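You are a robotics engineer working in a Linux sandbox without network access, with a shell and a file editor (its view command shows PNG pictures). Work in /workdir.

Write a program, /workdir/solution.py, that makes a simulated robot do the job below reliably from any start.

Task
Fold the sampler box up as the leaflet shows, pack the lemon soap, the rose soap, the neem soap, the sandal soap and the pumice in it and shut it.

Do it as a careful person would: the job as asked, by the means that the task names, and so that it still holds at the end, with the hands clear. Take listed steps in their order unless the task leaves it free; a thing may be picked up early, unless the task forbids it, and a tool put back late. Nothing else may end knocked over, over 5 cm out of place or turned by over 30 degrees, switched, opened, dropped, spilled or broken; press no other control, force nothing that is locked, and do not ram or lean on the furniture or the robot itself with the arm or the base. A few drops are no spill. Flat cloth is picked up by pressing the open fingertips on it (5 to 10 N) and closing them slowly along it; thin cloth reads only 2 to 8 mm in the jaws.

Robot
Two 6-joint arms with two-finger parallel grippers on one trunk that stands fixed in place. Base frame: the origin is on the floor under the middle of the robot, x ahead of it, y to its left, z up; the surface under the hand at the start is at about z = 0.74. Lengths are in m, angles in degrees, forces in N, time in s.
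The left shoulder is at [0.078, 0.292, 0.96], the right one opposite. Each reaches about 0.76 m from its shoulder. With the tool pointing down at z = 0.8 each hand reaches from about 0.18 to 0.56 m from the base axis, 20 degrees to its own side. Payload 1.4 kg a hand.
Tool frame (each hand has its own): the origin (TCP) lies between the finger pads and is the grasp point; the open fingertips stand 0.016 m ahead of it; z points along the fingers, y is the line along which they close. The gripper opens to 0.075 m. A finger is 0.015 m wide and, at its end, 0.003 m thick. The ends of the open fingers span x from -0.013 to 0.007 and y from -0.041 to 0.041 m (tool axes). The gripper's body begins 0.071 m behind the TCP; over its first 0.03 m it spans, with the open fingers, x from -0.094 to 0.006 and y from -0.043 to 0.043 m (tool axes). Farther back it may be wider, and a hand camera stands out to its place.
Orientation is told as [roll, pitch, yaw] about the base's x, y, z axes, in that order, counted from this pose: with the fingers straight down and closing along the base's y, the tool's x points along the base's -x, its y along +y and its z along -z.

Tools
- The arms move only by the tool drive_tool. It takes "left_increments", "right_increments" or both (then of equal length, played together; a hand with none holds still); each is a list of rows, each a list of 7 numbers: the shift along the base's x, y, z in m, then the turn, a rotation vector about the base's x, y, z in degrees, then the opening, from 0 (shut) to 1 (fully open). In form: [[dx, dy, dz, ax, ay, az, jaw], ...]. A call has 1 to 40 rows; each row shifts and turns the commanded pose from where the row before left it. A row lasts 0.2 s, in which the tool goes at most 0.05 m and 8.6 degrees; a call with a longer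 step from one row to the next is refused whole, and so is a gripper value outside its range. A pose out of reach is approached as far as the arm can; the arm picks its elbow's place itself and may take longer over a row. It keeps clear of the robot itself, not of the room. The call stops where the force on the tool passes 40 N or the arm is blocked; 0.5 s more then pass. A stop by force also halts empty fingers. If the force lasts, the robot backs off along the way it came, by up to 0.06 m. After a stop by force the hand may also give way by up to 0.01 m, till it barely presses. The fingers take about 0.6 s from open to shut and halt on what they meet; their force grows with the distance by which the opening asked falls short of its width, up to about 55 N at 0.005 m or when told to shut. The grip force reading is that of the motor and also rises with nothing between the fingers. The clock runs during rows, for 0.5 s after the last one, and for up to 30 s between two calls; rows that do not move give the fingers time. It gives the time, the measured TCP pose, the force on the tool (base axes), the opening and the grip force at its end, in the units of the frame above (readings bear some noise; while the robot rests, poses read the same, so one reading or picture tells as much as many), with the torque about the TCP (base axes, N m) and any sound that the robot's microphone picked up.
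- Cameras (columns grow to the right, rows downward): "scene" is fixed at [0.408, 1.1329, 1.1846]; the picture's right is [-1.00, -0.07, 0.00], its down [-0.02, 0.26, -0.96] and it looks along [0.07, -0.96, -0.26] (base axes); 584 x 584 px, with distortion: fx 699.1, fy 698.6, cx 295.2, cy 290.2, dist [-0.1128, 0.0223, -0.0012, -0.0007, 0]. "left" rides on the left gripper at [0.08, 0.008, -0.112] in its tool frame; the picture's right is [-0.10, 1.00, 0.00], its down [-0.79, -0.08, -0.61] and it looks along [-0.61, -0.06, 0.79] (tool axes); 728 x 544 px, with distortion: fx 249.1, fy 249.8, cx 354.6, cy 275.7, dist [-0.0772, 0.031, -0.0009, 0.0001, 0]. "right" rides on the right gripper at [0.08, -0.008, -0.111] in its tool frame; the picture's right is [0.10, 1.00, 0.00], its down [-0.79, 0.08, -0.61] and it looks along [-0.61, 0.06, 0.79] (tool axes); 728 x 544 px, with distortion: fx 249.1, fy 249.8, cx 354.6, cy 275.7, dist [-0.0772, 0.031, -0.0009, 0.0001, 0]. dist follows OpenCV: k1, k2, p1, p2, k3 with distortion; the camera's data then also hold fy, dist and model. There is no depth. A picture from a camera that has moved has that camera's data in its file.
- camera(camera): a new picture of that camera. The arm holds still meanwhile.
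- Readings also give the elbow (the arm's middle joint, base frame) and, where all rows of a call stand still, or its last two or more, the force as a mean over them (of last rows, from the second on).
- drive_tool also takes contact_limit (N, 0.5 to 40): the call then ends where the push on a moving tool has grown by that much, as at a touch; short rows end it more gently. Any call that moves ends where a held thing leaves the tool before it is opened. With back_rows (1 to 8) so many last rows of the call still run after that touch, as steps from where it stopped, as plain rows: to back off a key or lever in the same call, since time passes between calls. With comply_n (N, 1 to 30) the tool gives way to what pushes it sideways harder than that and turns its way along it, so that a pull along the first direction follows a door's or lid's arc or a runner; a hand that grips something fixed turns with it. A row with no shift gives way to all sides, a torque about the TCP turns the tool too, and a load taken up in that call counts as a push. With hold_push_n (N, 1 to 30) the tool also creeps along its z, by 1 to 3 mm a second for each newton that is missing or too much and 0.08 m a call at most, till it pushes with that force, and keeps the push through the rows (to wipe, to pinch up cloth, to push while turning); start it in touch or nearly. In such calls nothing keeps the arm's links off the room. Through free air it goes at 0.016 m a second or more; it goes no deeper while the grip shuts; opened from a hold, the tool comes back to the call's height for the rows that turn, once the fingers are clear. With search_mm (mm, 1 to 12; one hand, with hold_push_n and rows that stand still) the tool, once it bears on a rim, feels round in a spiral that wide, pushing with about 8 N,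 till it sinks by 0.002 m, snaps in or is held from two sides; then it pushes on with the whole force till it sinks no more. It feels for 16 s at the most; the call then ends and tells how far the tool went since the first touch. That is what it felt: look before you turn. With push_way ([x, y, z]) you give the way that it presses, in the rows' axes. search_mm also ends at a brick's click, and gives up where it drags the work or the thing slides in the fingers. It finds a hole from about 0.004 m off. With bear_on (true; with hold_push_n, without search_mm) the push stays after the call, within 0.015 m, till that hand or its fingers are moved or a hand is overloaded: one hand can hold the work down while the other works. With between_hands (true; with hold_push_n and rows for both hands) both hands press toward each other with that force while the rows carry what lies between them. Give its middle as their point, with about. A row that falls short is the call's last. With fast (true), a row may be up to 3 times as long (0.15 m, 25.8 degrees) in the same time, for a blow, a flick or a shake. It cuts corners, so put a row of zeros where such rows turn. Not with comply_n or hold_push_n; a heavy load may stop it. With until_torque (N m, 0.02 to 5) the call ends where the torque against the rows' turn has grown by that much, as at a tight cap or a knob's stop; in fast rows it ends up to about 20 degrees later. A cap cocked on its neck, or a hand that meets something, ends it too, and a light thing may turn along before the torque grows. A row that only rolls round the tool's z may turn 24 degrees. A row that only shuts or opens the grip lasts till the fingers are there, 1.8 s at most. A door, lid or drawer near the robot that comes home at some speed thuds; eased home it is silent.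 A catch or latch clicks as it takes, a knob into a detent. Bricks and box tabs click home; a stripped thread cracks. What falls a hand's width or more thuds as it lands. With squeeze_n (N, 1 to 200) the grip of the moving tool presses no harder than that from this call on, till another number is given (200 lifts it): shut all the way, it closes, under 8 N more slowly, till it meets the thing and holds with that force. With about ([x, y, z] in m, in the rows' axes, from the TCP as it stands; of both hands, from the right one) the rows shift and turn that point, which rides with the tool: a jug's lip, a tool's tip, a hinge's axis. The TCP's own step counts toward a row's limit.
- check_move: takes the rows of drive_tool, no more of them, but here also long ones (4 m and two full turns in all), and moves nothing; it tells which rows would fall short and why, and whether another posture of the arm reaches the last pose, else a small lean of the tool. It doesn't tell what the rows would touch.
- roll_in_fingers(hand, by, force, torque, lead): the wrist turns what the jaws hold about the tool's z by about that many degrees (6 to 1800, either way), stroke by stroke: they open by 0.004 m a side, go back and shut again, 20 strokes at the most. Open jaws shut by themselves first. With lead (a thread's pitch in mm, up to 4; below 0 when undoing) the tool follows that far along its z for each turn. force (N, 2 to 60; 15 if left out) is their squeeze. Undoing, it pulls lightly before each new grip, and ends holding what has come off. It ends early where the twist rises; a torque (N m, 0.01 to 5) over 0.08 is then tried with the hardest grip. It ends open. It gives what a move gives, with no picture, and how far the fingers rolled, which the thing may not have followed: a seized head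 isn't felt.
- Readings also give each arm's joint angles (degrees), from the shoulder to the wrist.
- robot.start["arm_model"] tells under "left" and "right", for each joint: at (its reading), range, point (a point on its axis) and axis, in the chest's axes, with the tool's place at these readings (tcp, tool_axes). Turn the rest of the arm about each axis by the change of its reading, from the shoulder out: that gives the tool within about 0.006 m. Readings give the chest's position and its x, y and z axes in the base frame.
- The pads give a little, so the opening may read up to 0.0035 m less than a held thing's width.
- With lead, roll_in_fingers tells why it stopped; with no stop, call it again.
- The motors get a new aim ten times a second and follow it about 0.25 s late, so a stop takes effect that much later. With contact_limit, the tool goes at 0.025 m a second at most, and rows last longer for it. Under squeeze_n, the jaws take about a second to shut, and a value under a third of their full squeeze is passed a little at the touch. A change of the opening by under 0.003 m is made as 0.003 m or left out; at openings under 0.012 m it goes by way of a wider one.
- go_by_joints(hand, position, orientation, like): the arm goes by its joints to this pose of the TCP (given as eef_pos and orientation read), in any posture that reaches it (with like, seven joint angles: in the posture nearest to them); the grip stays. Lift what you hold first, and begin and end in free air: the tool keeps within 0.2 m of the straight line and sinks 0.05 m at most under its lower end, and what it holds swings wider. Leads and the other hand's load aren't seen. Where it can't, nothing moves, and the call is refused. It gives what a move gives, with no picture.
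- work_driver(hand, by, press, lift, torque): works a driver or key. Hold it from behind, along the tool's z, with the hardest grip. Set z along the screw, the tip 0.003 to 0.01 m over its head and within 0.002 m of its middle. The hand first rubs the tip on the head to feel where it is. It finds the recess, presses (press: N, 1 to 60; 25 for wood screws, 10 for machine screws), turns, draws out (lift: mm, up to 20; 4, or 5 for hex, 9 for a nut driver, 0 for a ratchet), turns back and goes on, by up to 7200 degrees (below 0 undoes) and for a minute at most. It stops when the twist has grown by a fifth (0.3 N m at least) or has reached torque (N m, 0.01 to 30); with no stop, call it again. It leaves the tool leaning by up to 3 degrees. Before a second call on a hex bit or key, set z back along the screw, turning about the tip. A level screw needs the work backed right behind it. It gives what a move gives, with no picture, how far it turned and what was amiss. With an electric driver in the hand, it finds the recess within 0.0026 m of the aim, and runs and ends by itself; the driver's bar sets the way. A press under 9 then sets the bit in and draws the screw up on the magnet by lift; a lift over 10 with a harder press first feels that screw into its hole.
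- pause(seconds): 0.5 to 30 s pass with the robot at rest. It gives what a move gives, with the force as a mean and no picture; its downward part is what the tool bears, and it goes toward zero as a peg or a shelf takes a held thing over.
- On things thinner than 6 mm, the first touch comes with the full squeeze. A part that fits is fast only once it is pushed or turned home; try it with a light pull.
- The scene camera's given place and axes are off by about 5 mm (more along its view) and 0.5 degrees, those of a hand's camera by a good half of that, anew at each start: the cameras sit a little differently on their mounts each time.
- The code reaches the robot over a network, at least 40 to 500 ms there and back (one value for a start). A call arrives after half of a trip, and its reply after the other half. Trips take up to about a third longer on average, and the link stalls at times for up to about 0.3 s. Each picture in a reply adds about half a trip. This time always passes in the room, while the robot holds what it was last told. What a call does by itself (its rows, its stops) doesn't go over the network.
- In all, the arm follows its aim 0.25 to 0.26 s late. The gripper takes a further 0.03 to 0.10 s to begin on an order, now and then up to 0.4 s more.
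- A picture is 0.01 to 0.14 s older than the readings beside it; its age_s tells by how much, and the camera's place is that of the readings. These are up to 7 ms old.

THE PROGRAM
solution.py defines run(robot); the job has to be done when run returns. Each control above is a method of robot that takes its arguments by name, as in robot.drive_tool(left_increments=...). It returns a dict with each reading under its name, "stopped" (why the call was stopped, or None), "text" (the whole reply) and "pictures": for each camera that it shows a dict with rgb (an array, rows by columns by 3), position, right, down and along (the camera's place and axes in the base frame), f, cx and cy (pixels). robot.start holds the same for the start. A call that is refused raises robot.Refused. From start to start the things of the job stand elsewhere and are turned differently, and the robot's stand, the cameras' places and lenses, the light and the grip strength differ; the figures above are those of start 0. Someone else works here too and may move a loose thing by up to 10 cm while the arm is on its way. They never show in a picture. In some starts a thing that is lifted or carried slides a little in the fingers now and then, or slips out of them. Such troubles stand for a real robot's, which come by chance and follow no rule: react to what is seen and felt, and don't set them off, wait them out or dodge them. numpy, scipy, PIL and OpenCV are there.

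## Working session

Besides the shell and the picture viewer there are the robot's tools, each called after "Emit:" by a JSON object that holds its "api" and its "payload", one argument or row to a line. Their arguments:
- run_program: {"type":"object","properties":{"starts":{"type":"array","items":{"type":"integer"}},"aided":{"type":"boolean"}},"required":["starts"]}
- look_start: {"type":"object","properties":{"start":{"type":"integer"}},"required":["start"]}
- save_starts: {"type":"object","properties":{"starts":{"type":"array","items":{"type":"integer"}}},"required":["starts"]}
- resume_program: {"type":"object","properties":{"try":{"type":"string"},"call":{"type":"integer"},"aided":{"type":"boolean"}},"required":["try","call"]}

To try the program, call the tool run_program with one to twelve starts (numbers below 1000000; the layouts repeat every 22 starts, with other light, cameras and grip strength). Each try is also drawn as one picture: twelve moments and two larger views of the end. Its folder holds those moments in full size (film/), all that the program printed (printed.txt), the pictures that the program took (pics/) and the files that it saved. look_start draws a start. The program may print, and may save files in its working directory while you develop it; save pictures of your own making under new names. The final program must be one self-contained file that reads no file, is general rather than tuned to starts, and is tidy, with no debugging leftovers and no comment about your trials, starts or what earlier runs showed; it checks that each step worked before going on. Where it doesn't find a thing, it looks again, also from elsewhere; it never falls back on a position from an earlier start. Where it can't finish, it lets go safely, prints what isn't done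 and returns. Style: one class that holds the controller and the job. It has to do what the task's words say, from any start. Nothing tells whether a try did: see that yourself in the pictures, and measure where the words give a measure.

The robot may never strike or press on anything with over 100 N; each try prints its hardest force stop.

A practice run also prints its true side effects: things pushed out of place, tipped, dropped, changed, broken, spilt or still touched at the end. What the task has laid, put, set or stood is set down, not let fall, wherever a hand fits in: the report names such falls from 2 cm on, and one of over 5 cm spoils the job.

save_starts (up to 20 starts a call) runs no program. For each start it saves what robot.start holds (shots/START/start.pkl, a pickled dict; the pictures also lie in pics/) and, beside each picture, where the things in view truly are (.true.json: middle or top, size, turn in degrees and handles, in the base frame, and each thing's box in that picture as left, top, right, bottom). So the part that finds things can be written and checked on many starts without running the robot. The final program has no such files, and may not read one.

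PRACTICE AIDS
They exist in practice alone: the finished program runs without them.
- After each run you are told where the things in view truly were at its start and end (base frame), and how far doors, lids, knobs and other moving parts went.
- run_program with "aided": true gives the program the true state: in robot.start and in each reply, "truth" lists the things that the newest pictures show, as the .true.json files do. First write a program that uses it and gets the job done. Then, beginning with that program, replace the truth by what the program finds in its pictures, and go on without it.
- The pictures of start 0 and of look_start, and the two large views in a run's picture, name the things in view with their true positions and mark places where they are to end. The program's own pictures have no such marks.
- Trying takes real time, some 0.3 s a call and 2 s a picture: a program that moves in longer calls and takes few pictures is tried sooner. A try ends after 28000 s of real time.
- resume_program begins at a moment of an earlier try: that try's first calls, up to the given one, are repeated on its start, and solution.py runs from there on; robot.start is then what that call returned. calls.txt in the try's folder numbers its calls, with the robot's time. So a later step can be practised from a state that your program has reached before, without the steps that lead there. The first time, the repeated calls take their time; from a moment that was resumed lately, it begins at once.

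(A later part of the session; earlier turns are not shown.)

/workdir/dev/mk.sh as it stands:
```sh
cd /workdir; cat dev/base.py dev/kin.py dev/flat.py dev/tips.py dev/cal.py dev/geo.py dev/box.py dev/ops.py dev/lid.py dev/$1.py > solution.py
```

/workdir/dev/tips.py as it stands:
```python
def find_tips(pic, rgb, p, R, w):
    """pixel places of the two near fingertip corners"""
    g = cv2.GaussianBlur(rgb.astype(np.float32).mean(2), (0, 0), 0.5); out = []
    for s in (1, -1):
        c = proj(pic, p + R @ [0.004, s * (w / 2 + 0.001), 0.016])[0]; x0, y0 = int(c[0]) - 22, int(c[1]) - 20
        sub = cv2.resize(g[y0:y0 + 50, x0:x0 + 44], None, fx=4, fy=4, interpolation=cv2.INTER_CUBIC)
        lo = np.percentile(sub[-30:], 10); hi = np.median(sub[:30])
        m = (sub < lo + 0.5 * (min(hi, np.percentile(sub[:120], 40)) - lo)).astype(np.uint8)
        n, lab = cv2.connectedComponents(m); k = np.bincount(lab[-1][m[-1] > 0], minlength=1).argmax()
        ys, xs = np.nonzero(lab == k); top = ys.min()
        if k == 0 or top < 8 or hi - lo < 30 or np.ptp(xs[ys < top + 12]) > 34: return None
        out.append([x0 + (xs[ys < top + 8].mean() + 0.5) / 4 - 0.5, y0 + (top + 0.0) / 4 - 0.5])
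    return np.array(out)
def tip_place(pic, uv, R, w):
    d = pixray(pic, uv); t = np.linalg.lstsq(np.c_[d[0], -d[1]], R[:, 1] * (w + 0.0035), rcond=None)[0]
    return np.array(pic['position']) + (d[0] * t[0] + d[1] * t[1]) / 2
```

```bash
cd /workdir && cat prog/f_tray.py
```

```text
    # ------------------------------------------------------------ the tray

    def hold_down(self, s, u, v, lean=30):
        """Presses the card to the table with a shut hand. Gives its goal as a function of the side force to bear."""
        way = Way(vec(max(u, self.near_edge + 12 - self.origin[0]), s * v, 2), sideways(s, lean), 0, vec(4, 0, 16))
        self.park(-s)
        self.approach(s, shifted(way, z=80))
        self.move({s: [shifted(way, z=18), shifted(way, z=2)]})
        spot = self.aim(s, way)

        def brace(force=0, down=20):
            return self.pushing(s, spot, (0, force, -down), way.point)

        self.move({s: [brace(-2 * s)]}, step=5)
        self.doubt(1.5, 1)
        return brace

    def unhold(self, s, brace):
        goal = brace(down=0)
        self.move({s: [goal]}, step=6)
        self.move({s: [goal._replace(p=goal.p - 95 * goal.R[:, 2])]})
        self.doubt(4, 3)

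    def raise_side(self, s):
        """Pries a side wall up by its edge, folds it far over and lets it spring back to upright."""
        def at(v, z, lean=0, inward=0, up=0):
            return Way(vec(45, s * v, z), upright(s * lean), 0, vec(-2, -s * 2.5, 16), (0, -s * inward, up))

        def edge(a, lean, inward=0, up=0, below=0, r=49):
            c, n = cs(a)
            return at(81.5 + r * c + 1.5 * n, 1.5 + r * n - 1.5 * c - below, lean, inward, up)

        def face(a, force=0):
            return edge(a, 20, force * cs(a)[1], force * cs(a)[0], r=38)

        def by_pad(way):
            return Way(way.place - 75 * EX, upright(s * 4), 75, vec(-2, s * 37.5, 16), way.push)

        self.place_blank()
        brace, start = self.hold_down(-s, -30, 28, 35), self.angle('side', s)
        self.approach(s, by_pad(at(140, 35)) if start < 7 else at(141, 35 + 49 * cs(start)[1]))
        self.expect(('side', s), 90, 32)
        for end in SIDES:
            self.expect(('ear', s, end), -15, 14)
        if start < 7:
            self.move({s: [by_pad(at(136, 20)), by_pad(at(136, 5))]})
            self.move({s: [by_pad(at(*row)) for row in ((134, -1), (130.5, -1, 0, 2, -7), (130.5, -1, 0, 13, -7))],
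                       -s: [brace(), brace(), brace(9 * s)]}, step=3)
            self.move({s: [by_pad(edge(a, 0, 13)) for a in (4, 12, 20, 26, 32)]}, step=1.3)
            away = [by_pad(way) for way in (edge(30, 0, 2), at(130, 20), at(139, 18), at(141, 35))]
            self.move({s: away + [at(141, 35, 10)], -s: [brace()]}, step=8)
        self.move({s: [at(138, 1.5 + 30 * cs(max(0, start - 8))[1], 10)]}, step=10)
        if start < 40:
            self.move({s: [edge(max(7, start), 10, 3, 0, 5)], -s: [brace()]}, step=4)
            path = [edge(a, 10, 8, 1, 5) for a in (10, 20, 30, 40) if a > start]
            self.move({s: path, -s: [brace(6 * s)]}, step=2.5)
            if s * (path[-1].place - self.tip(s, path[-1].point))[1] > 14:
                self.expect(('side', s), 5, 8)
                raise RuntimeError('the finger slid off the edge')
        over = [(50, 10, 6, 0, 5), (60, 10, 5, 0, 6), (75, 10, 4, 0, 8), (85, 15, 4, 0, 11)]
        over = [edge(*row) for row in over if row[0] > start - 12] + [face(a, 4) for a in (100, 112, 124, 136)]
        self.move({s: over, -s: [brace(3 * s)]}, step=6)
        self.move({s: [face(a, 8) for a in (144, 152, 161)]}, step=3)
        self.pause(8)
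        self.move({s: [face(a) for a in (140, 120, 100, 80, 60)] + [at(115, 75, 10)]}, step=15)
        self.unhold(-s, brace)
        self.inspect(s)

    def fold_ear(self, s, end):
        """Sweeps an ear round with one finger, then folds it far over between the fingers and lets it spring back."""
        def sweep(a):
            c, n = cs(a)
            along, outward = vec(end * c, -s * n, 0), vec(end * n, s * c, 0)
            low = np.clip((75 - a) / 45, 0, 1) * (end > 0)
            radius, jaw, force = (38 + 7 * low, 1.8 * a - 80, 2.5) if end > 0 else (33, 0.75 * a + 11, 4.3)
            R, jaw = upright(s * 25 * low, pitch * np.clip(a / 75, 0, 1)), np.clip(jaw, 0, min(58, 132 - 0.7 * a))
            finger = finger_points(jaw, [-s]) @ R.T
            height = 33 - 19 * low - finger[0, 2]
            touch = foremost(finger[finger[:, 2] + height < 50], -outward)
            place = vec(end * 61, s * 81.5, 0) + radius * along + 1.5 * outward - touch
            return Way(vec(*place[:2], height), R, jaw, TIP, -force * np.clip(0.4 + a / 137, 0, 1) * outward)

        def fork(deep, jaw, force=0):
            place = vec(end * (corner - deep), s * (wall - jaw / 2), 33)
            return Way(place, upright(0, pitch), jaw, TIP, (-end * force, 0, 0))

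        corner, wall, pitch = (74, 79.5, -13) if end < 0 else (66, 82, 0)
        self.place_blank()
        brace, start = self.hold_down(-s, *((140, 60) if end < 0 else (-95, 45))), self.angle('ear', s, end)
        path = [sweep(a) for a in range(-60, 121, 15) if a > min(start, 95) - 30]
        self.approach(s, shifted(path[0], 0, s * 10, 72 - path[0].place[2]))
        self.expect(('ear', s, end), 90, 45)
        self.expect(('side', s), 90, 5)
        self.move({s: [shifted(path[0])]})
        self.move({s: path}, step=5)
        self.move({s: [fork(26, 33.6, 3), fork(30, 28.7, 3)]}, step=5)
        deep = corner - end * self.tip(s, TIP)[0]
        self.move({s: [fork(30, 4 + 0.53 * np.clip(deep, 20, 42), 3)]}, step=5)
        self.pause(6)
        self.move({s: [fork(28, 28), fork(20, 38), fork(14, 50)]}, step=12)
        self.rise(s, 45)
        self.unhold(-s, brace)
        self.inspect(s)

    def grip_side(self, s, stage, u, pitch):
        """Takes the box by a side wall to its place for a stage. Gives the hand's way for tipping it forward."""
        way = side_grip(s, u, pitch)
        self.park(-s)
        self.approach(s, side_grip(s, u, pitch, 62))
        self.move({s: [way]})
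        self.pinch(s, way)
        self.state[:2], self.state[5] = (self.stage_x(stage, self.work_y), self.work_y), 0
        self.doubt(2, 1)
        self.reframe()
        self.move({s: [way._replace(jaw=0)]}, step=12, swing=4)
        return lambda a, down: on((FRONT_EDGE - Ry(-a) @ FRONT_EDGE, Ry(-a)), way)._replace(jaw=0, push=-down * EZ)

    def fetch_tray(self):
        """Takes the tray back by a side wall if it has been pushed far off its place."""
        def ease(how):
            s, pitch = how
            return min(5, *(self.ease(s, side_grip(s, 0, pitch, z), lid) for z in (0, 62))) + 0.01 * s * off[1]

        if not all(self.angle('side', s) > 55 for s in SIDES):
            return
        off = np.r_[self.origin[:2] - (self.stage_x('lid', self.work_y), self.work_y), wrap(self.state[5])]
        if (np.abs(off) > (45, 40, 14)).any():
            lid = [solid for solid, on_lid in zip(box_solids(self.state), CARRIED[:, FOLDS.index('lid')]) if on_lid]
            s, pitch = max(product(SIDES, (5, -10, -25, -40)), key=ease)
            if ease((s, pitch)) > 0:
                self.grip_side(s, 'lid', 0, pitch)
                self.unpinch(s)
                self.doubt(6, 3)
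                self.inspect(s)

    def pinch(self, s, way):
        self.move({s: [way._replace(jaw=0)]}, squeeze_n=200)
        if not 1.2 < self.width(s) < 6:
            raise RuntimeError('the fingers missed the card')

    def unpinch(self, s, jaw=32):
        """Opens the fingers where they are and draws them back."""
        goal = Goal(*self.read_pose(s), jaw)
        self.move({s: [goal, goal, goal._replace(p=goal.p - 55 * goal.R[:, 2])]}, squeeze_n=200)

    def crease_front(self):
        """Tips the tray over the front crease, so that the front wall comes back with it and stands off the table."""
        s = -self.far
        tipping = self.grip_side(s, 'front', 0, 17)
        self.expect('front', 24, 12)
        self.move({s: [tipping(a, 5) for a in range(5, 46, 5)]}, step=8)
        self.pause(4)
        self.move({s: [tipping(a, 3) for a in range(40, -1, -5)] + [tipping(0, 10)]}, step=8)
        self.unpinch(s)
        self.doubt(8, 3, 1.5)
        self.inspect(-s)

    def roll_front(self, s):
        """Raises the front wall and rolls its top and the inner wall over the ears, in between the fingers."""
        def outside(a, b, c, r):
            ways = [vec(-cs(t)[0], 0, cs(t)[1]) for t in (a, a + b, a + b + c, a + b + c - 90)]
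            return vec(-64.5, s * 42, 1.5) + vec(49.1, 6.6, r, 1.5) @ ways, -ways[3]

        def finger(place, jaw=0, push=None, pitch=0):
            return Way(place, sideways(s, 23, pitch), abs(jaw), vec(3, s * jaw / 2, 16), push)

        def lifting(a, force=2.5):
            place, inward = outside(a, 0, 0, 45.8)
            place = np.maximum(place - (4.7, 0, 13), (-999, -999, 2))
            return finger(place, 0, force * inward, -np.clip((a - 30) / 2, 0, 10))

        def backing(a, jaw=74):
            place, inward = outside(a, 0, 0, np.interp(a, (50, 90), (-22, -16)))
            return finger(place, -jaw, 4 * inward, -28)

        def rolling(b, c, pitch, jaw=None, force=4, a=90):
            place, inward = outside(a, max(b, 0.75 * bend), max(c, 0.25 * bend), 33)
            place = place - 2.5 * EX * (b + c < 85)
            return finger(place, (place[0] + 67.5) / cs(pitch)[0] if jaw is None else jaw, force * inward, pitch)

        front, bend = min(self.angle('front'), 55), min(100, self.angle('top') + self.angle('inner'))
        angles, curled = (front - 7, *np.linspace(front, 60, 4), 70, 80), bend > 62
        if curled:
            path = [backing(a) for a in (front - 22, *angles, 90)] + [backing(90, 44)]
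        else:
            path = [lifting(a) if bend < 20 else rolling(0, 5, -20, 0, 2, a) for a in angles]
            path.append(rolling(0, 0, -20, 0, 3))
        self.approach(s, backed(path[0], 75) if curled else shifted(path[0], -4, 0, 110 - path[0].place[2]))
        for fold, angle, sigma in (('front', 55, 20), ('top', 45, 20), ('inner', 35, 28)):
            self.expect(fold, angle, sigma)
        self.move({s: [shifted(path[0])]})
        self.move({s: path[1:]}, step=6)
        rows = (15, 5, -24, 0), (28, 9, -28, 30), (40, 12, -28, 62), (55, 17, -28, 62), (65, 20, -28), (80, 25, -22)
        self.move({s: [rolling(*row) for row in rows[5 * curled:]]}, step=4, swing=4)
        self.move({s: [rolling(85, 40, -12, None, 5), rolling(85, 55, 0, None, 0)]}, step=4, swing=4)

    def lock_front(self):
        """One hand pinches the inner wall to the front wall, and the other presses it down till its tabs click home."""
        def jaws(u, z, jaw, down=0):
            return Way(vec(u, s * 42, z), sideways(s, 23), jaw, vec(3, 0, 16), (0, 0, -down))

        s = self.far
        top = Way(vec(-60, -s * 58, 53), upright(-s * 29, 5), 0, vec(-2, -s * 2.5, 16))
        tipping = self.grip_side(-s, 'front', 11, 12)
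        self.move({-s: [tipping(0, 15)]}, step=8)
        self.doubt(2, 1)
        self.roll_front(s)
        self.move({s: [jaws(-54, 20, 31), jaws(-54, 11, 31)]}, step=6)
        self.clicks = 0
        for squeeze in (15, 30, 200):
            self.move({s: [jaws(-58, 11, 0)]}, squeeze_n=squeeze)
        # Tabs that stick on the base are freed by a lift.
        for lift in (2, 6, 10):
            if self.width(s) > 12.5:
                self.move({s: [jaws(-58, 14, 0, -lift)]}, step=2)
        if not 6.5 < self.width(s) < 12.5:
            raise RuntimeError('the inner wall has not come down')
        self.move({s: [jaws(-60, 10, 0, 8)]}, step=2)
        for fold, angle, sigma in (('front', 90, 1), ('top', 72, 4), ('inner', 108, 4)):
            self.expect(fold, angle, sigma)
        self.unpinch(-s)
        self.doubt(2, 1)
        self.approach(-s, backed(top, 60))
        self.move({-s: [backed(top, 20), shifted(top, z=6)]}, step=15)
        pushes = (10, 0, 200), (18, 0, 8), (18, 12.5, 200), (27, 0, 8), (27, 12.5, 200), (10, 0, 15)
        for force, jaw, squeeze in pushes:
            if self.clicks < 2:
                self.move({-s: [top._replace(push=-force * EZ)]}, step=2)
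                self.move({s: [jaws(-60, 10, jaw, 5)]}, squeeze_n=squeeze)
        self.locked = self.clicks > 0
        for fold, home in (('front', 90), ('top', 81), ('inner', 99)):
            self.expect(fold, *((home, 1.5) if self.locked else (60, 18)))
        for fold in [fold for fold in FOLDS if self.locked and fold[0] in ('side', 'ear')]:
            self.expect(fold, 90, 1.5)
        self.move({-s: [top, backed(top, 80)], s: [jaws(-60, 10, 0)]}, squeeze_n=200)
        self.move({s: [jaws(-60, 10, 30), jaws(-60, 10, 30), jaws(-60, 90, 30)]})
        self.doubt(5, 2)
        self.inspect(s)
```

```bash
cd /workdir && cat prog/d_ctl.py
```

```text
# ---------------------------------------------------------------- the robot and the job

# Where a point of the tool is to go, in the box's axes, and the force with which it is to push there.
Way = namedtuple('Way', 'place axes jaw point push', defaults=(PAD, None))
# A pose of the tool in the terms of the robot's readings.
Goal = namedtuple('Goal', 'p R jaw')
# How a hand takes a soap: by its ends or by its sides, and how well it can.
Grip = namedtuple('Grip', 'ease s name by_ends yaw pitch')
# The soaps' places in the box, and whether the hand holds them by their ends there.
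SLOTS = [(25, 43, False), (25, -43, False), (25, 0, False), (-27, 33, True), (-27, -33, True)]
BLANK = np.vstack(SLABS)
# The folds of the open box, as it stands to be packed.
OPEN_BOX = [90, 81, 99, 40, 25, 58] + 2 * [90, 90, 90, 100]
CAMERA_MODES = {0: slice(20, 26), 1: slice(26, 43), -1: slice(43, 60)}
LOCAL_ERROR = vec(2, 2, 1.5, 0.25, 0.25, 0.25)
PLAY = vec(0.5, 0.5, 0.4, 0.15, 0.15, 0.12)
FRONT_EDGE = vec(-65.5, 0, 1)


def likeness(a, b):
    """How alike the arm's local errors are at two sets of joint angles."""
    return np.exp(-0.5 * ((np.array(a)[:, None] - np.array(b)) ** 2).sum(2) / 25 ** 2)


def within_limits(s, goal, point):
    """The goal, turned about a point of the tool as far as it takes to keep the wrist within reach and range."""
    for _ in range(8):
        q = inverse(s, goal.p, goal.R)[0]
        excess = q - np.clip(q, JOINT_LOW + 1.5, JOINT_HIGH - 1.5)
        excess[3] += np.sign(q[3]) * np.clip(33 - q[2], 0, 6)
        if np.abs(excess[3:]).max() < 0.2:
            break
        R = forward(s, q - excess * (0, 0, 0, 0.35, 1, 1))[1]
        goal = Goal(goal.p + (goal.R - R) @ point, R, goal.jaw)
    return goal


def shifted(way, x=0, y=0, z=0):
    return way._replace(place=way.place + vec(x, y, z), push=None)


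def backed(way, by):
    return shifted(way, *(-by * way.axes[:, 2]))


def on(frame, way):
    """A way point given in a frame of its own, in the box's axes."""
    origin, R = frame
    push = None if way.push is None else R @ way.push
    return way._replace(place=origin + R @ way.place, axes=R @ way.axes, push=push)


def side_grip(s, u, pitch, above=0):
    return Way(vec(u, s * 81.5, 23 + above), upright(0, pitch), 34)


def wing_grip(s, frame, fold=0, jaw=0, out=0, along=62, lean=50, upright_by=0, under=0):
    """The hand at a wing that is folded so far; out < -12 takes it over the crease, onto the lid itself."""
    R = Rx(s * fold)
    place = vec(along, s * 77, -under) + R @ (0, s * (12 + out), 0)
    return on(frame, Way(place, R @ Ry(90 - upright_by) @ sideways(s, lean), jaw))


def flap_grip(s, frame, fold=0, jaw=0, out=0):
    R = Ry(90 - fold) @ sideways(s, 55)
    return on(frame, Way(119.2 * EX + Ry(-fold) @ (12, s * 48, 0) - out * R[:, 2], R, jaw))


class BoxFolder:
    """Keeps one joint estimate of the box's pose and folds and of the arms' and cameras' errors, and works by it."""

    def __init__(self, robot):
        self.robot, self.reading = robot, robot.start
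        self.mishaps = RuntimeError, ValueError, KeyError, robot.Refused
        self.goal = {s: Goal(*self.read_pose(s), min(75, self.width(s))) for s in SIDES}
        self.state = np.r_[400, np.zeros(59)]
        self.spread = np.diag(np.r_[np.ones(6), np.full(14, 0.5), 5, 5, 5, 0.5, 0.5, 0.5, np.ones(34)] ** 2)
        self.visited = {s: SimpleNamespace(q=[], columns=[], whiten=None) for s in SIDES}
        self.mounts, self.recent = {s: [] for s in SIDES}, []
        self.origin, self.axes = vec(400, 0, 0), np.eye(3)
        self.soaps, self.packed, self.held, self.missed = {}, {}, {}, Counter()
        self.laid_aside, self.tackled, self.nudged, self.signs = Counter(), Counter(), Counter(), []
        self.near_edge = self.left_edge = self.clutter = self.work_y = None
        self.far, self.clicks, self.locked = 1, 0, False

    # ------------------------------------------------------------ readings and estimates

    def call(self, tool, **arguments):
        reply = getattr(self.robot, tool)(**arguments)
        if tool != 'camera':
            self.reading = reply
        self.clicks += reply['text'].partition('heard:')[2].count('click')
        return reply

    def read_pose(self, s):
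        R = Rotation.from_euler('xyz', self.reading[HAND[s] + '_orientation'], degrees=True).as_matrix()
        return np.array(self.reading[HAND[s] + '_eef_pos']) * 1000 - TABLE, R @ DOWN

    def width(self, s):
        return self.reading[HAND[s] + '_gripper_width'] * 1000

    def error_map(self, s, q):
        """The matrix that gives a tool's pose error from the state, and the share of it that no picture has told."""
        M = np.zeros((6, len(self.state)))
        M[:, CAMERA_MODES[s]] = error_modes(s, q)
        visited = self.visited[s]
        if not visited.q:
            return M, 1.0
        weights = visited.whiten @ likeness(visited.q, [q])[:, 0]
        M[:, visited.columns] = np.kron(weights, np.diag(LOCAL_ERROR))
        return M, max(0, 1 - weights @ weights)

    def visit(self, s, q):
        """Adds the local error at a new posture to the state."""
        if self.error_map(s, q)[1] > 0.08:
            visited = self.visited[s]
            visited.q.append(q)
            visited.columns += range(len(self.state), len(self.state) + 6)
            visited.whiten = np.linalg.inv(np.linalg.cholesky(likeness(visited.q, visited.q)))
            self.state, self.spread = np.r_[self.state, np.zeros(6)], block_diag(self.spread, np.eye(6))

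    def true_pose(self, s, p, R):
        error = self.error_map(s, inverse(s, p, R)[0])[0] @ self.state
        return p + error[:3], turn(error[3:]) @ R

    def tip(self, s, point=PAD):
        """Where a point of the tool is, in the box's axes."""
        p, R = self.true_pose(s, *self.read_pose(s))
        return self.axes.T @ (p + R @ point - self.origin)

    def arm(self, s, q=None, jaw=None):
        q = inverse(s, *self.read_pose(s))[0] if q is None else q
        return arm_solids(s, q, *self.true_pose(s, *forward(s, q)), self.width(s) if jaw is None else jaw)

    def angle(self, *fold):
        return self.state[5 + FOLDS.index(fold if len(fold) > 1 else fold[0])]

    def sure(self, fold):
        return fold == 'base' or self.spread[(5 + FOLDS.index(fold),) * 2] < 16.1

    def folded(self, fold, least):
        return self.sure(fold) and self.angle(fold) > least

    def reset(self, i, value, sigma):
        self.state[i], self.spread[i], self.spread[:, i] = value, 0, 0
        self.spread[i, i], self.recent = sigma ** 2, []

    def expect(self, fold, angle, sigma):
        self.reset(5 + FOLDS.index(fold), angle, sigma)

    def doubt(self, shift=3, heading=2, lean=0.4):
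        """The box has been touched: it lies on the table, about where it was."""
        for i, sigma in ((0, shift), (1, shift), (5, heading)):
            self.spread[i, i] += sigma ** 2
        for i, sigma in ((2, lean), (3, lean), (4, lean)):
            self.reset(i, 0, sigma)

    def reframe(self):
        """Lays the box's axes where the tray stands, or would stand if it weren't tipped over its front edge."""
        self.axes = Rz(self.state[5])
        self.origin = (self.state[:3] + self.axes @ (Ry(self.state[4]) @ FRONT_EDGE - FRONT_EDGE)) * (1, 1, 0)

    # ------------------------------------------------------------ looking

    def picture(self, s):
        """A new picture of a hand's camera, or of the scene camera (s = 0), with what is known of its error."""
        name = HAND.get(s, 'scene')
        view = make_view(self.call('camera', camera=name)['pictures'][name])
        view.pivot, view.noise = view.eye, 0.3 * PLAY
        view.errors = np.eye(len(self.state))[CAMERA_MODES[0]]
        if s:
            view.pivot, R = self.read_pose(s)
            if self.width(s) > 70 and len(self.mounts[s]) < 9:
                offset = find_fingertips(view, view.pivot, R, self.width(s))
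                self.mounts[s] += [offset] if offset is not None and np.abs(offset).max() < 12 else []
            if self.mounts[s]:
                view.eye = view.eye - R @ np.median(self.mounts[s], 0)
            q = inverse(s, view.pivot, R)[0]
            self.visit(s, q)
            view.errors, untold = self.error_map(s, q)
            view.noise = np.sqrt(PLAY ** 2 + untold * LOCAL_ERROR ** 2)
        aimed = self.aimed(view)
        screen_off(aimed, BEAM_FRONT, 3)
        for hand in SIDES:
            solids = self.arm(hand)
            margin = 1 if hand == s else 6 if len(self.visited[hand].q) > 2 else 20
            screen_off(aimed, solids[:-5] if hand == s else solids, margin)
        return view

    def aimed(self, view):
        return moved(view, view.errors @ self.state[:view.errors.shape[1]], view.pivot)

    def fit(self, view):
        """The estimate as it would be after a picture, and how well the picture's edges match each panel."""
        G = np.vstack([np.eye(20, len(self.state)), view.errors])
        prior, spread = G @ self.state, G @ self.spread @ G.T + np.diag(np.r_[np.full(20, 0.02), view.noise] ** 2)
        found, information, hits, shown = track(view, view.pivot, prior, spread, [self.aimed(v) for v in self.recent])
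        stiffness = np.linalg.inv(spread)
        gain = self.spread @ G.T @ stiffness
        spread = self.spread - gain @ (spread - np.linalg.inv(information)) @ gain.T
        return SimpleNamespace(state=self.state + gain @ (found - prior), spread=(spread + spread.T) / 2, hits=hits,
                               shown=shown, surprise=(found - prior) @ stiffness @ (found - prior))

    def learn(self, view):
        """Takes in what a picture tells of the box. False where the box isn't where it was expected."""
        view.fit = fit = self.fit(view)
        amiss = np.flatnonzero(fit.hits[1:] < 0.4 * fit.shown[1:] - 2.5) + 1
        worst = amiss[np.argsort((fit.hits - fit.shown)[amiss])].tolist()
        for suspects in (worst[:1], worst[1:2], worst)[:len(worst) * (fit.hits.sum() > 30)]:
            spread = self.spread
            self.spread = spread.copy()
            for k in np.flatnonzero(CARRIED[:, suspects].any(1)):
                self.spread[5 + k, 5 + k] += (45 if k in suspects else 3) ** 2
            again, self.spread = self.fit(view), spread
            if again.hits.sum() > fit.hits.sum() + 8:
                view.fit = fit = again
                break
        if fit.hits.sum() < max(20, 0.7 * fit.shown.sum()) or fit.surprise > 90:
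            return False
        self.state, self.spread, self.recent = fit.state, fit.spread, self.recent[-2:] + [view]
        return True

    def recover(self, view, headings):
        """Looks for the box all over a picture, as after someone has moved it."""
        before = self.state.copy(), self.spread.copy()
        found, score = search_box(self.aimed(view), self.state, headings)
        if score > 0.2:
            for i, sigma in enumerate((10, 12, 0.5, 0.5, 0.5, 4)):
                self.reset(i, found[i], sigma)
            if self.learn(view) and view.fit.hits.sum() > 40:
                return True
        self.state, self.spread = before
        return False

    def find_lid(self, view):
        """Looks for the lid at all its angles: first by the box's silhouette, then by its edges."""
        def matched(angles, sigma=3.9):
            self.expect('back', angles[0], sigma)
            self.expect('lid', angles[1], sigma)
            return self.fit(view).hits.sum()

        back, lid, doubt = lid_by_silhouette(self.aimed(view), self.state)
        if doubt < 12:
            near = [(min(back + a, 90), lid - 1.5 * a + b) for a in (0, -6, 6, -12, 12) for b in (0, -6, 6)]
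            matched(max(near, key=matched))

    def look(self, s):
        """Updates the estimate from a new picture, and gives that picture if the box was found in it."""
        view = self.picture(s)
        lid_lost = self.locked and not (self.sure('back') and self.sure('lid'))
        for _ in range(2):
            origin, before = self.origin, (self.state.copy(), self.spread.copy())
            if lid_lost:
                self.find_lid(view)
            if not (self.learn(view) or self.recover(view, self.state[5] + np.arange(-42, 43, 6))):
                self.state, self.spread = before
                return None
            self.reframe()
            if not lid_lost or np.linalg.norm(self.origin - origin) < 8:
                break
        return view

    # ------------------------------------------------------------ moving

    def way_to(self, place, R, jaw, point=PAD):
        """A way point that is given in the robot's axes."""
        return Way(self.axes.T @ (place - self.origin), self.axes.T @ R, jaw, point)

    def pose(self, s, way):
        """What a hand's readings are when it is at a way point."""
        wanted = self.axes @ way.axes
        place = self.origin + self.axes @ np.array(way.place, float) - wanted @ way.point
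        p, R = place, wanted
        for _ in range(3):
            error = self.error_map(s, inverse(s, p, R)[0])[0] @ self.state
            p, R = place - error[:3], turn(-error[3:]) @ wanted
        return Goal(p, R, way.jaw)

    def aim(self, s, way):
        """The goal that takes a hand to a way point."""
        if isinstance(way, Goal):
            return within_limits(s, way, PAD)
        return self.pushing(s, within_limits(s, self.pose(s, way), way.point), way.push, way.point)

    def pushing(self, s, goal, force, point=PAD):
        """The goal beyond this one at which the soft joints exert a force (in the box's axes) there."""
        q, margin = inverse(s, goal.p, goal.R)
        if force is None or margin < -10:
            return goal
        give = jacobian(s, q, point)[0] @ (self.axes @ np.array(force, float)) / JOINT_STIFFNESS
        return Goal(*forward(s, q + np.degrees(give)), goal.jaw)

    def move(self, paths, step=30, swing=7, **options):
        """Takes the hands along their paths together, in rows of at most step mm and swing degrees."""
        paths = {s: [self.aim(s, way) for way in ways] for s, ways in paths.items()}
        rows, at, leads_to = {s: [] for s in paths}, {s: self.goal[s] for s in paths}, []
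        for i in range(max(map(len, paths.values()))):
            to = {s: path[min(i, len(path) - 1)] for s, path in paths.items()}
            legs = {s: np.r_[to[s].p - at[s].p, turn_of(to[s].R @ at[s].R.T)] for s in paths}
            count = max(math.ceil(max(np.linalg.norm(leg[:3]) / step, np.linalg.norm(leg[3:]) / swing, 0.5))
                        for leg in legs.values())
            for s, leg in legs.items():
                jaws = np.clip(np.linspace(at[s].jaw, to[s].jaw, count + 1)[1:] / 75, 0, 1)
                rows[s] += [np.r_[leg[:3] / 1000 / count, leg[3:] / count, jaw].tolist() for jaw in jaws]
            at, leads_to = to, leads_to + count * [i]
        for first in range(0, len(leads_to), 40):
            reply = self.call('drive_tool', **{HAND[s] + '_increments': rows[s][first:first + 40] for s in rows},
                              **options)
            short = [s for s in SIDES if reply['stopped'] or f'{HAND[s]} hand out of reach' in reply['text']]
            if short:
                break
        self.goal.update(at)
        for s in short:
            self.goal[s] = Goal(*self.read_pose(s), self.goal[s].jaw)
        emptied = re.search(r'row (\d+) \((\w+) hand.*left the tool', reply['stopped'] or '')
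        if emptied:
            row, hand = first + int(emptied[1]) - 1, 1 if emptied[2] == 'left' else -1
            self.soaps.pop(self.held.pop(hand, None), None)
            # Open fingers that slide off the card were not meant to hold it.
            if hand in rows and rows[hand][row][6] > 0.1:
                self.goal.update({s: self.goal[s]._replace(jaw=75 * rows[s][row][6]) for s in rows})
                rest = {s: path[leads_to[row]:] or path[-1:] for s, path in paths.items()}
                return self.move(rest, step, swing, **options)
        if reply['stopped']:
            raise RuntimeError(reply['stopped'])
        if any(np.linalg.norm(self.goal[s].p - at[s].p) > 10 for s in short if s in at):
            raise RuntimeError('a hand could not reach its place')

    def pause(self, seconds):
        self.call('pause', seconds=seconds)

    def rise(self, s, by, jaw=None):
        goal = self.goal[s]
        self.move({s: [Goal(goal.p + by * EZ, goal.R, goal.jaw if jaw is None else jaw)]})

    def things(self, but=None):
        """The box's panels and the soaps that lie on the table."""
        lying = self.soaps.keys() - self.packed.keys() - {but, *self.held.values()}
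        return box_solids(self.state) + [soap_corners(self.soaps[name]) for name in lying]

    def room(self, s, q, jaw, obstacles):
        """How much nearer than wanted a hand at q comes to the box, the robot or what stands on the table."""
        solids = self.arm(s, q, jaw)
        as_read = arm_solids(s, q, *forward(s, q), jaw)
        load = [cuboid((-32, 32), (-32, 32), (-12, 18)) + solids[0].mean(0) - 8 * EZ] if s in self.held else []
        return vec(clearance(solids + load, obstacles.box, 15), clearance(solids, obstacles.arm, 25),
                   clearance(as_read, obstacles.robot, 18), min(45, *(solid[:, 2].min() for solid in solids + load)))

    def plan(self, s, goal):
        """Joint angles along a path to the goal that keeps clear of everything."""
        other = inverse(-s, *self.read_pose(-s))[0]
        obstacles = SimpleNamespace(box=self.things(), arm=self.arm(-s) + [BEAM],
                                    robot=arm_solids(-s, other, *forward(-s, other), self.width(-s)) + [BEAM])
        jaw, ends = max(goal.jaw, self.width(s)), [self.goal[s], goal]
        start, end = [inverse(s, e.p, e.R)[0] for e in ends]
        rooms, lack = [self.room(s, q, jaw, obstacles) for q in (start, end)], {}

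        def leg(a, b):
            far = np.linalg.norm(forward(s, a)[0] - forward(s, b)[0])
            return np.linspace(a, b, 2 + int(max(np.abs(b - a).max() / 7, far / 40)))[1:]

        def lack_at(q):
            # A path may be as cramped as its ends are, but it may graze the box only near them.
            wanted, p = np.minimum(*rooms), forward(s, q)[0]
            wanted[0] = max(wanted[0], min(10, *(room[0] + 0.15 * math.dist(p, e.p) for room, e in zip(rooms, ends))))
            return (wanted - 2 - self.room(s, q, jaw, obstacles)).max()

        def lack_on(a, b):
            if (*a, *b) not in lack:
                lack[(*a, *b)] = max(map(lack_at, np.linspace(a, b, 2 * len(leg(a, b)) + 1)[1:]))
            return lack[(*a, *b)]

        vias = []
        for e in ends:
            ways = [45 * EZ, -50 * e.R[:, 2], 100 * EZ, vec(0, s * 90, 30), vec(0, s * 140, 90), vec(-40, s * 60, 90)]
            vias.append([q for q, margin in (inverse(s, e.p + way, e.R) for way in ways) if margin > 1])
        routes = [[]] + [[q] for q in vias[0] + vias[1]] + [[a, b] for a in vias[0] for b in vias[1]]
        routes = [list(zip([start] + route, route + [end])) for route in routes]
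        routes.sort(key=lambda route: sum(len(leg(a, b)) for a, b in route))
        best = next((route for route in routes if all(lack_on(a, b) <= 0 for a, b in route)), None)
        best = best or min(routes, key=lambda route: max(lack_on(a, b) for a, b in route))
        return [q for a, b in best for q in leg(a, b)]

    def travel(self, s, way):
        """Takes a hand through free air to a way point, and lets it come to rest."""
        goal = self.aim(s, way)
        if inverse(s, goal.p, goal.R)[1] < -2:
            raise RuntimeError('a place is out of reach')
        if goal.jaw < self.goal[s].jaw - 10:
            self.rise(s, 0, goal.jaw)
        self.move({s: [Goal(*forward(s, q), goal.jaw) for q in self.plan(s, goal)] + [goal]}, step=48, swing=8.4)
        p, R = self.read_pose(s)
        if np.linalg.norm(p - goal.p) > 5 or np.linalg.norm(turn_of(R @ goal.R.T)) > 3:
            self.goal[s] = Goal(p, R, goal.jaw)
            self.move({s: [goal]})

    def park(self, s, beside=None):
        """Takes a hand out of the way, to its own side of the box and of another place."""
        out = min(380, s * self.origin[1] + 290)
        out = out if beside is None else np.clip(s * beside[1] + 290, out, 500)
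        place = vec(280, s * out, 150 + 0.7 * max(0, out - 380))
        if np.linalg.norm(self.goal[s].p - place) > 40:
            self.travel(s, Goal(place, upright(s * 25, 0, -s * 70), 75))

    def servo(self, paths, **options):
        """Moves as move does, then makes up for what the hands fell short under the load."""
        self.move(paths, **options)
        ends = {s: path[-1] for s, path in paths.items()}
        lags = {s: np.clip((way.place - self.tip(s, way.point)) * (1.1, 1, 0.8), -8, 8) for s, way in ends.items()}
        self.move({s: [way._replace(place=way.place + lags[s])] for s, way in ends.items()}, **options)

    def approach(self, s, way):
        """Takes a hand to a way point near its work, and makes sure from there of where the box is."""
        self.travel(s, way)
        origin, heading = self.origin, self.state[5]
        if not self.look(s):
            raise RuntimeError('the box is not to be seen')
        if np.linalg.norm(self.origin - origin) > 25 or abs(self.state[5] - heading) > 8:
            raise RuntimeError('the box has been moved')

    def inspect(self, s):
        """Looks at the box, first with this hand, until all its folds are known."""
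        for hand, u, lean in ((s, 0, 10), (-s, 0, 10), (s, -50, 25), (-s, -50, 25)):
            self.park(-hand)
            self.travel(hand, Way(vec(u, hand * 30, 110), sideways(hand, lean), 75))
            if (self.look(hand) or self.look_about()) and all(self.sure(fold) for fold in FOLDS):
                return

    def look_about(self):
        """Looks for a box that isn't where it was expected: from high above, then with the scene camera."""
        s = self.hover(self.origin, 210)
        if self.look(s):
            return True
        self.park(s)
        return bool(self.look(0))

    def repeat(self, done, step):
        for _ in range(3):
            if not done():
                step()
        if not done():
            raise RuntimeError('a fold does not stay')
```

```bash
cd /workdir && cat mk.sh && ls runs/121_start174 && cat runs/121_start174/printed.txt && sed -n 205,300p runs/121_start174/calls.txt | cut -c1-170
```

```text
#!/bin/sh
# mk.sh            -> final solution.py
# mk.sh FILE [run call] -> development build with dev/FILE.py as the experiment
cd /workdir; cat prog/[a-y]_*.py > solution.py
if [ -n "$1" ]; then cat dev/harness.py dev/$1.py >> solution.py
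  if [ -n "$2" ]; then echo "RESUME = ('$2', $3)" >> solution.py; else echo "RESUME = None" >> solution.py; fi
fi
python3 -m py_compile solution.py
calls.txt
film
film.png
pics
printed.txt
solution.py
Trouble while trying to fold the lid: the box is not to be seen
Trouble while trying to fold the lid: the box is not to be seen
Trouble while trying to fold the lid: the box is not to be seen
Trouble while trying to fold the lid: the box is not to be seen
Not done: fold the lid; pack the soaps and the pumice; shut the lid; press the lid home
205 452.5 s drive_tool
206 454.8 s drive_tool
207 456.3 s drive_tool
208 457.8 s drive_tool
209 458.7 s drive_tool
210 459.7 s drive_tool
211 462.0 s drive_tool
212 463.7 s drive_tool
213 464.8 s drive_tool
214 467.3 s drive_tool
215 467.5 s camera
216 469.4 s drive_tool
217 472.2 s drive_tool
218 473.2 s drive_tool
219 475.1 s drive_tool
220 476.6 s drive_tool
221 478.1 s drive_tool
222 480.0 s drive_tool
223 484.0 s drive_tool
224 486.1 s drive_tool
225 486.3 s camera
226 489.3 s drive_tool
227 490.8 s drive_tool
228 495.0 s drive_tool
229 495.2 s camera
230 496.7 s drive_tool
231 497.9 s drive_tool
232 499.0 s drive_tool
233 501.6 s drive_tool
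234 502.7 s drive_tool
235 505.9 s drive_tool
236 506.1 s camera
237 507.6 s drive_tool
238 509.0 s drive_tool
239 510.5 s drive_tool
240 512.6 s drive_tool
241 514.1 s drive_tool
242 519.4 s drive_tool
243 524.3 s drive_tool
244 528.1 s pause
245 530.0 s drive_tool
246 531.9 s drive_tool
247 532.2 s camera
248 534.8 s drive_tool
249 536.3 s drive_tool
250 538.7 s drive_tool
251 541.5 s drive_tool
252 541.7 s camera
253 545.2 s drive_tool
254 548.4 s drive_tool
255 548.6 s camera
256 550.1 s drive_tool
257 551.2 s drive_tool
258 553.0 s drive_tool
259 554.6 s drive_tool
260 558.0 s drive_tool
261 558.2 s camera
262 560.0 s drive_tool
263 564.6 s drive_tool
264 564.9 s camera
265 566.4 s drive_tool
266 567.5 s drive_tool
267 568.4 s drive_tool
268 570.9 s drive_tool
269 572.0 s drive_tool
270 574.4 s drive_tool
271 574.6 s camera
272 576.1 s drive_tool
273 577.5 s drive_tool
274 579.0 s drive_tool
275 580.5 s drive_tool
276 585.5 s drive_tool
277 590.4 s drive_tool
278 594.2 s pause
279 596.1 s drive_tool
280 598.0 s drive_tool
281 598.2 s camera
282 600.9 s drive_tool
283 602.4 s drive_tool
284 604.8 s drive_tool
285 607.6 s drive_tool
286 607.8 s camera
287 611.5 s drive_tool
288 614.5 s drive_tool
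289 614.7 s camera
290 616.3 s drive_tool
291 617.6 s drive_tool
292 619.1 s drive_tool
293 620.7 s drive_tool
294 624.3 s drive_tool
295 625.2 s drive_tool
296 625.4 s camera
297 626.7 s drive_tool
298 631.7 s drive_tool
299 631.9 s camera
300 633.4 s drive_tool
```

```bash
cd /workdir && ls dev | tr '\n' ' ' && cat dev/x12.py && cat dev/harness.py 2>/dev/null | head -220
```

```text
base.py box.py cal.py calfit.py calmodel.py dry.py e1.py e10.py e11.py e12.py e13.py e14.py e15.py e16.py e17.py e18.py e19.py e2.py e20.py e21.py e22.py e23.py e24.py e25.py e26.py e27.py e28.py e29.py e3.py e30.py e31.py e32.py e33.py e34.py e35.py e4.py e5.py e6.py e7.py e8.py e9.py ends.py env.py final_v1.py final_v2.py final_v3.py final_v4.py flat.py gaps.py geo.py harness.py inbox.py kin.py l.sh layouts.pkl lid.py mc.py mc2.py mk.sh off.py ops.py plan.py s.sh sheet.py smoke.py stiff.py sub.py sum.sh tips.py x1.py x10.py x11.py x12.py x2.py x3.py x4.py x5.py x6.py x7.py x8.py x9.py def experiment(D):
    D.work()
experiment.stop = 'pack'
experiment.tries = 2


# ================================================================ development harness
import pickle, time, sys, glob, traceback, os
AB = ['', 'F', 'T', 'I', 'B', 'L', 'P', 'sl', 'fl', 'bl', 'wl', 'sr', 'fr', 'br', 'wr']
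TN = {'front wall': 'front', 'wall top': 'top', 'inner wall': 'inner', 'back wall': 'back', 'lid': 'lid', 'lid flap': 'flap'}
for _s in SIDES: TN.update({f'{HAND[_s]} side': ('side', _s), f'{HAND[_s]} front ear': ('ear', _s, -1), f'{HAND[_s]} back ear': ('ear', _s, 1), f'{HAND[_s]} lid wing': ('wing', _s)})
class Stop(BaseException): pass
import types; sys.modules['sol'] = types.ModuleType('sol'); sys.modules['sol'].Goal = Goal; sys.modules['sol'].Way = Way; Goal.__module__ = Way.__module__ = 'sol'
class Dev(BoxFolder):
    def __init__(self, robot):
        super().__init__(robot); self.n = 0; self.T = {}; self.tb = None; self.ts = {}; self.np = 0; self.fresh = set(); self.note(robot.start)
        if RESUME and robot.start.get("clock", 0) > 5:
            self.__dict__.update(pickle.load(open(glob.glob(f'/workdir/runs/{RESUME[0]}*')[0] + f'/ck/{RESUME[1]}.pkl', 'rb'))); self.np = self.j = 0
        self.out = open('log.txt', 'w', buffering=1); os.makedirs('ck', exist_ok=True); os.makedirs('lk', exist_ok=True)
    def say(self, *a): print(f"#{self.n} t{self.reading.get('clock', 0):.0f}", *a, file=self.out)
    def note(self, r):
        self.fresh = set()
        for t in r.get('truth') or []:
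            n = t['name'].replace('sampler box ', '')
            if n in TN: self.T[AB[FOLDS.index(TN[n])]] = t['now']; self.fresh.add(AB[FOLDS.index(TN[n])])
            elif n == 'sampler box': self.tb = t
            elif n in SOAPS: self.ts[n] = t
    def truth(self, est=False):
        s = ''
        if self.tb:
            c = np.array(self.tb['centre'][:2]) * 1000; h = wrap(self.tb['yaw'] + 90)
            s = f"[{c[0]:.0f},{c[1]:.0f},{h:.0f}" + (f" t{self.tb['tilt']}" if self.tb.get('tilt') else '') + (f" e{self.state[0] - c[0]:+.0f},{self.state[1] - c[1]:+.0f},{wrap(self.state[5] - h):+.1f}" if est else '') + ']'
        for k, a in enumerate(AB):
            if not a: continue
            t, e, sg = self.T.get(a, 0), self.state[5 + k], math.sqrt(self.spread[5 + k, 5 + k])
            if getattr(self, 'locked', 0) and a not in 'B L P wl wr'.split(): continue
            if est and (abs(t) > 1.5 or abs(e) > 1.5): s += f" {a}{t:.0f}{'' if a in self.fresh else '~'}" + (f"({e:.0f}{'?' * (sg > 4.01)})" if abs(e - t) > 3 or sg > 4.01 else '')
            elif abs(t) > 1.5 and a in self.fresh: s += f" {a}{t:.0f}"
        return s
    def where(self):
        f = sys._getframe(2); w = []
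        while f:
            if f.f_code.co_name not in ('call', 'move', 'run', 'achieve', 'logged', 'placed', 'experiment', 'travel', 'rise', 'work', '<lambda>', '<listcomp>', '<module>', 'look', 'picture', 'pause') and f.f_code.co_filename == run.__code__.co_filename: w.append(f'{f.f_code.co_name}:{f.f_lineno - f.f_code.co_firstlineno}')
            f = f.f_back
        return '<'.join(w[:2])
    def call(self, tool, **a):
        r = super().call(tool, **a); self.n += 1; self.note(r)
        extra = ' | '.join(l for l in r['text'].split('\n') if l and not l.startswith(('left_', 'right_', 'chest', 'clock', 'left joints', 'right joints', 'truth')))
        if tool == 'camera': self.np += 1; self.pic = r['pictures'][a['camera']]
        else:
            hs = [s for s in SIDES if HAND[s] + '_increments' in a]; F = lambda v: ','.join('%.0f' % x for x in v)
            self.say(self.where(), *[f"{HAND[s][0]}@{F(self.tip(s))} w{self.width(s):.1f}{(' g%.0f' % r[HAND[s] + '_grip_force']) * (r[HAND[s] + '_grip_force'] > 4)} F{F(self.axes.T @ r[HAND[s] + '_wrist_force'])}" for s in hs], self.truth(), '!' + extra[:260] if extra or r['stopped'] else '')
        return r
    def picture(self, s):
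        snap = pickle.dumps({k: v for k, v in self.__dict__.items() if k in ('state', 'spread', 'visited', 'mounts', 'origin', 'axes', 'soaps', 'held', 'T', 'tb', 'ts', 'goal')})
        v = super().picture(s); self.lastview = v
        pickle.dump(dict(s=s, snap=snap, read={k: x for k, x in self.reading.items() if k not in ('pictures', 'truth')}, pic={k: x for k, x in self.pic.items() if k != 'rgb'}, T=self.T, tb=self.tb, ts=self.ts, where=self.where(), png=cv2.imencode('.png', np.asarray(self.pic['rgb'])[..., ::-1])[1]), open(f'lk/{self.n:04d}.pkl', 'wb'))
        return v
    def look(self, s):
        t0 = time.process_time(); v = super().look(s); w = self.lastview.fit
        self.say(self.where(), 'LOOK', HAND.get(s, 'scene'), 'ok' if v else 'LOST', f'{w.hits.sum():.0f}/{w.shown.sum():.0f} s{w.surprise:.0f} {time.process_time() - t0:.1f}s', self.truth(True)); return v
    def achieve(self, what, done, act, tries=4):
        self.k = getattr(self, 'k', 0); self.j = getattr(self, 'j', 0) + 1
        if self.j <= self.k: return True
        if what.startswith(getattr(experiment, 'stop', '@')): raise Stop
        def logged():
            self.check(); self.say('=====', what, self.truth(True))
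            if hasattr(experiment, 'before'): experiment.before(self, what)
            try: act()
            except Exception as e: self.say('TROUBLE', repr(e), '' if isinstance(e, RuntimeError) else traceback.format_exc()); self.troubles = getattr(self, 'troubles', 0) + 1; raise
        ok = super().achieve(what, done, logged, min(tries, getattr(experiment, 'tries', 99)) if tries == 4 else tries); self.k = self.j if ok else self.k; return ok
    def spot(self, s, name, *others):
        o = super().spot(s, name, *others); t = self.ts.get(name); w = self.lastview.fit
        self.say(self.where(), 'SPOT', name, f'box {w.hits.sum():.0f}/{w.shown.sum():.0f}', o and f'm{o.match:.2f} {o.place[:2].round()} {o.yaw:.0f} h{o.size[2]:.0f}', t and f"true {np.round(np.array(t['centre']) * 1000 - TABLE)} {wrap(t['yaw'], 180):.0f}", self.packed.get(name, ''), self.truth(True)); return o
    def plan(self, s, goal):
        qs = super().plan(s, goal); jaw = max(goal.jaw, self.width(s)); ob = SimpleNamespace(box=self.things(), arm=[], robot=[])
        c = [self.room(s, q, jaw, ob)[0] for q in [inverse(s, self.goal[s].p, self.goal[s].R)[0]] + qs]
        if min(c) < 8: self.say(self.where(), 'TIGHT', ' '.join('%.0f' % x for x in c))
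        return qs
    def map_table(self, views):
        super().map_table(views); self.say('MAP', f'near {self.near_edge:.0f} left {self.left_edge:.0f} y {self.work_y}', [self.stage_x(k, self.work_y) for k in ('walls', 'front', 'lid')], self.in_the_way(self.work_y), len(self.soaps))
    def check(self):
        pickle.dump({k: ({a: b for a, b in v.items() if a != 'pictures'} if k == 'reading' else v) for k, v in self.__dict__.items() if k not in ('robot', 'mishaps', 'out', 'pic', 'lastview', 'j', 'recent') and not callable(v)}, open(f'ck/{self.n}.pkl', 'wb'))
def run(robot):
    D = Dev(robot)
    try: experiment(D)
    except Stop: pass
    except Exception: D.say('EXC', traceback.format_exc()); print(traceback.format_exc()[-300:])
    D.check(); D.say('END', D.truth(True))
```

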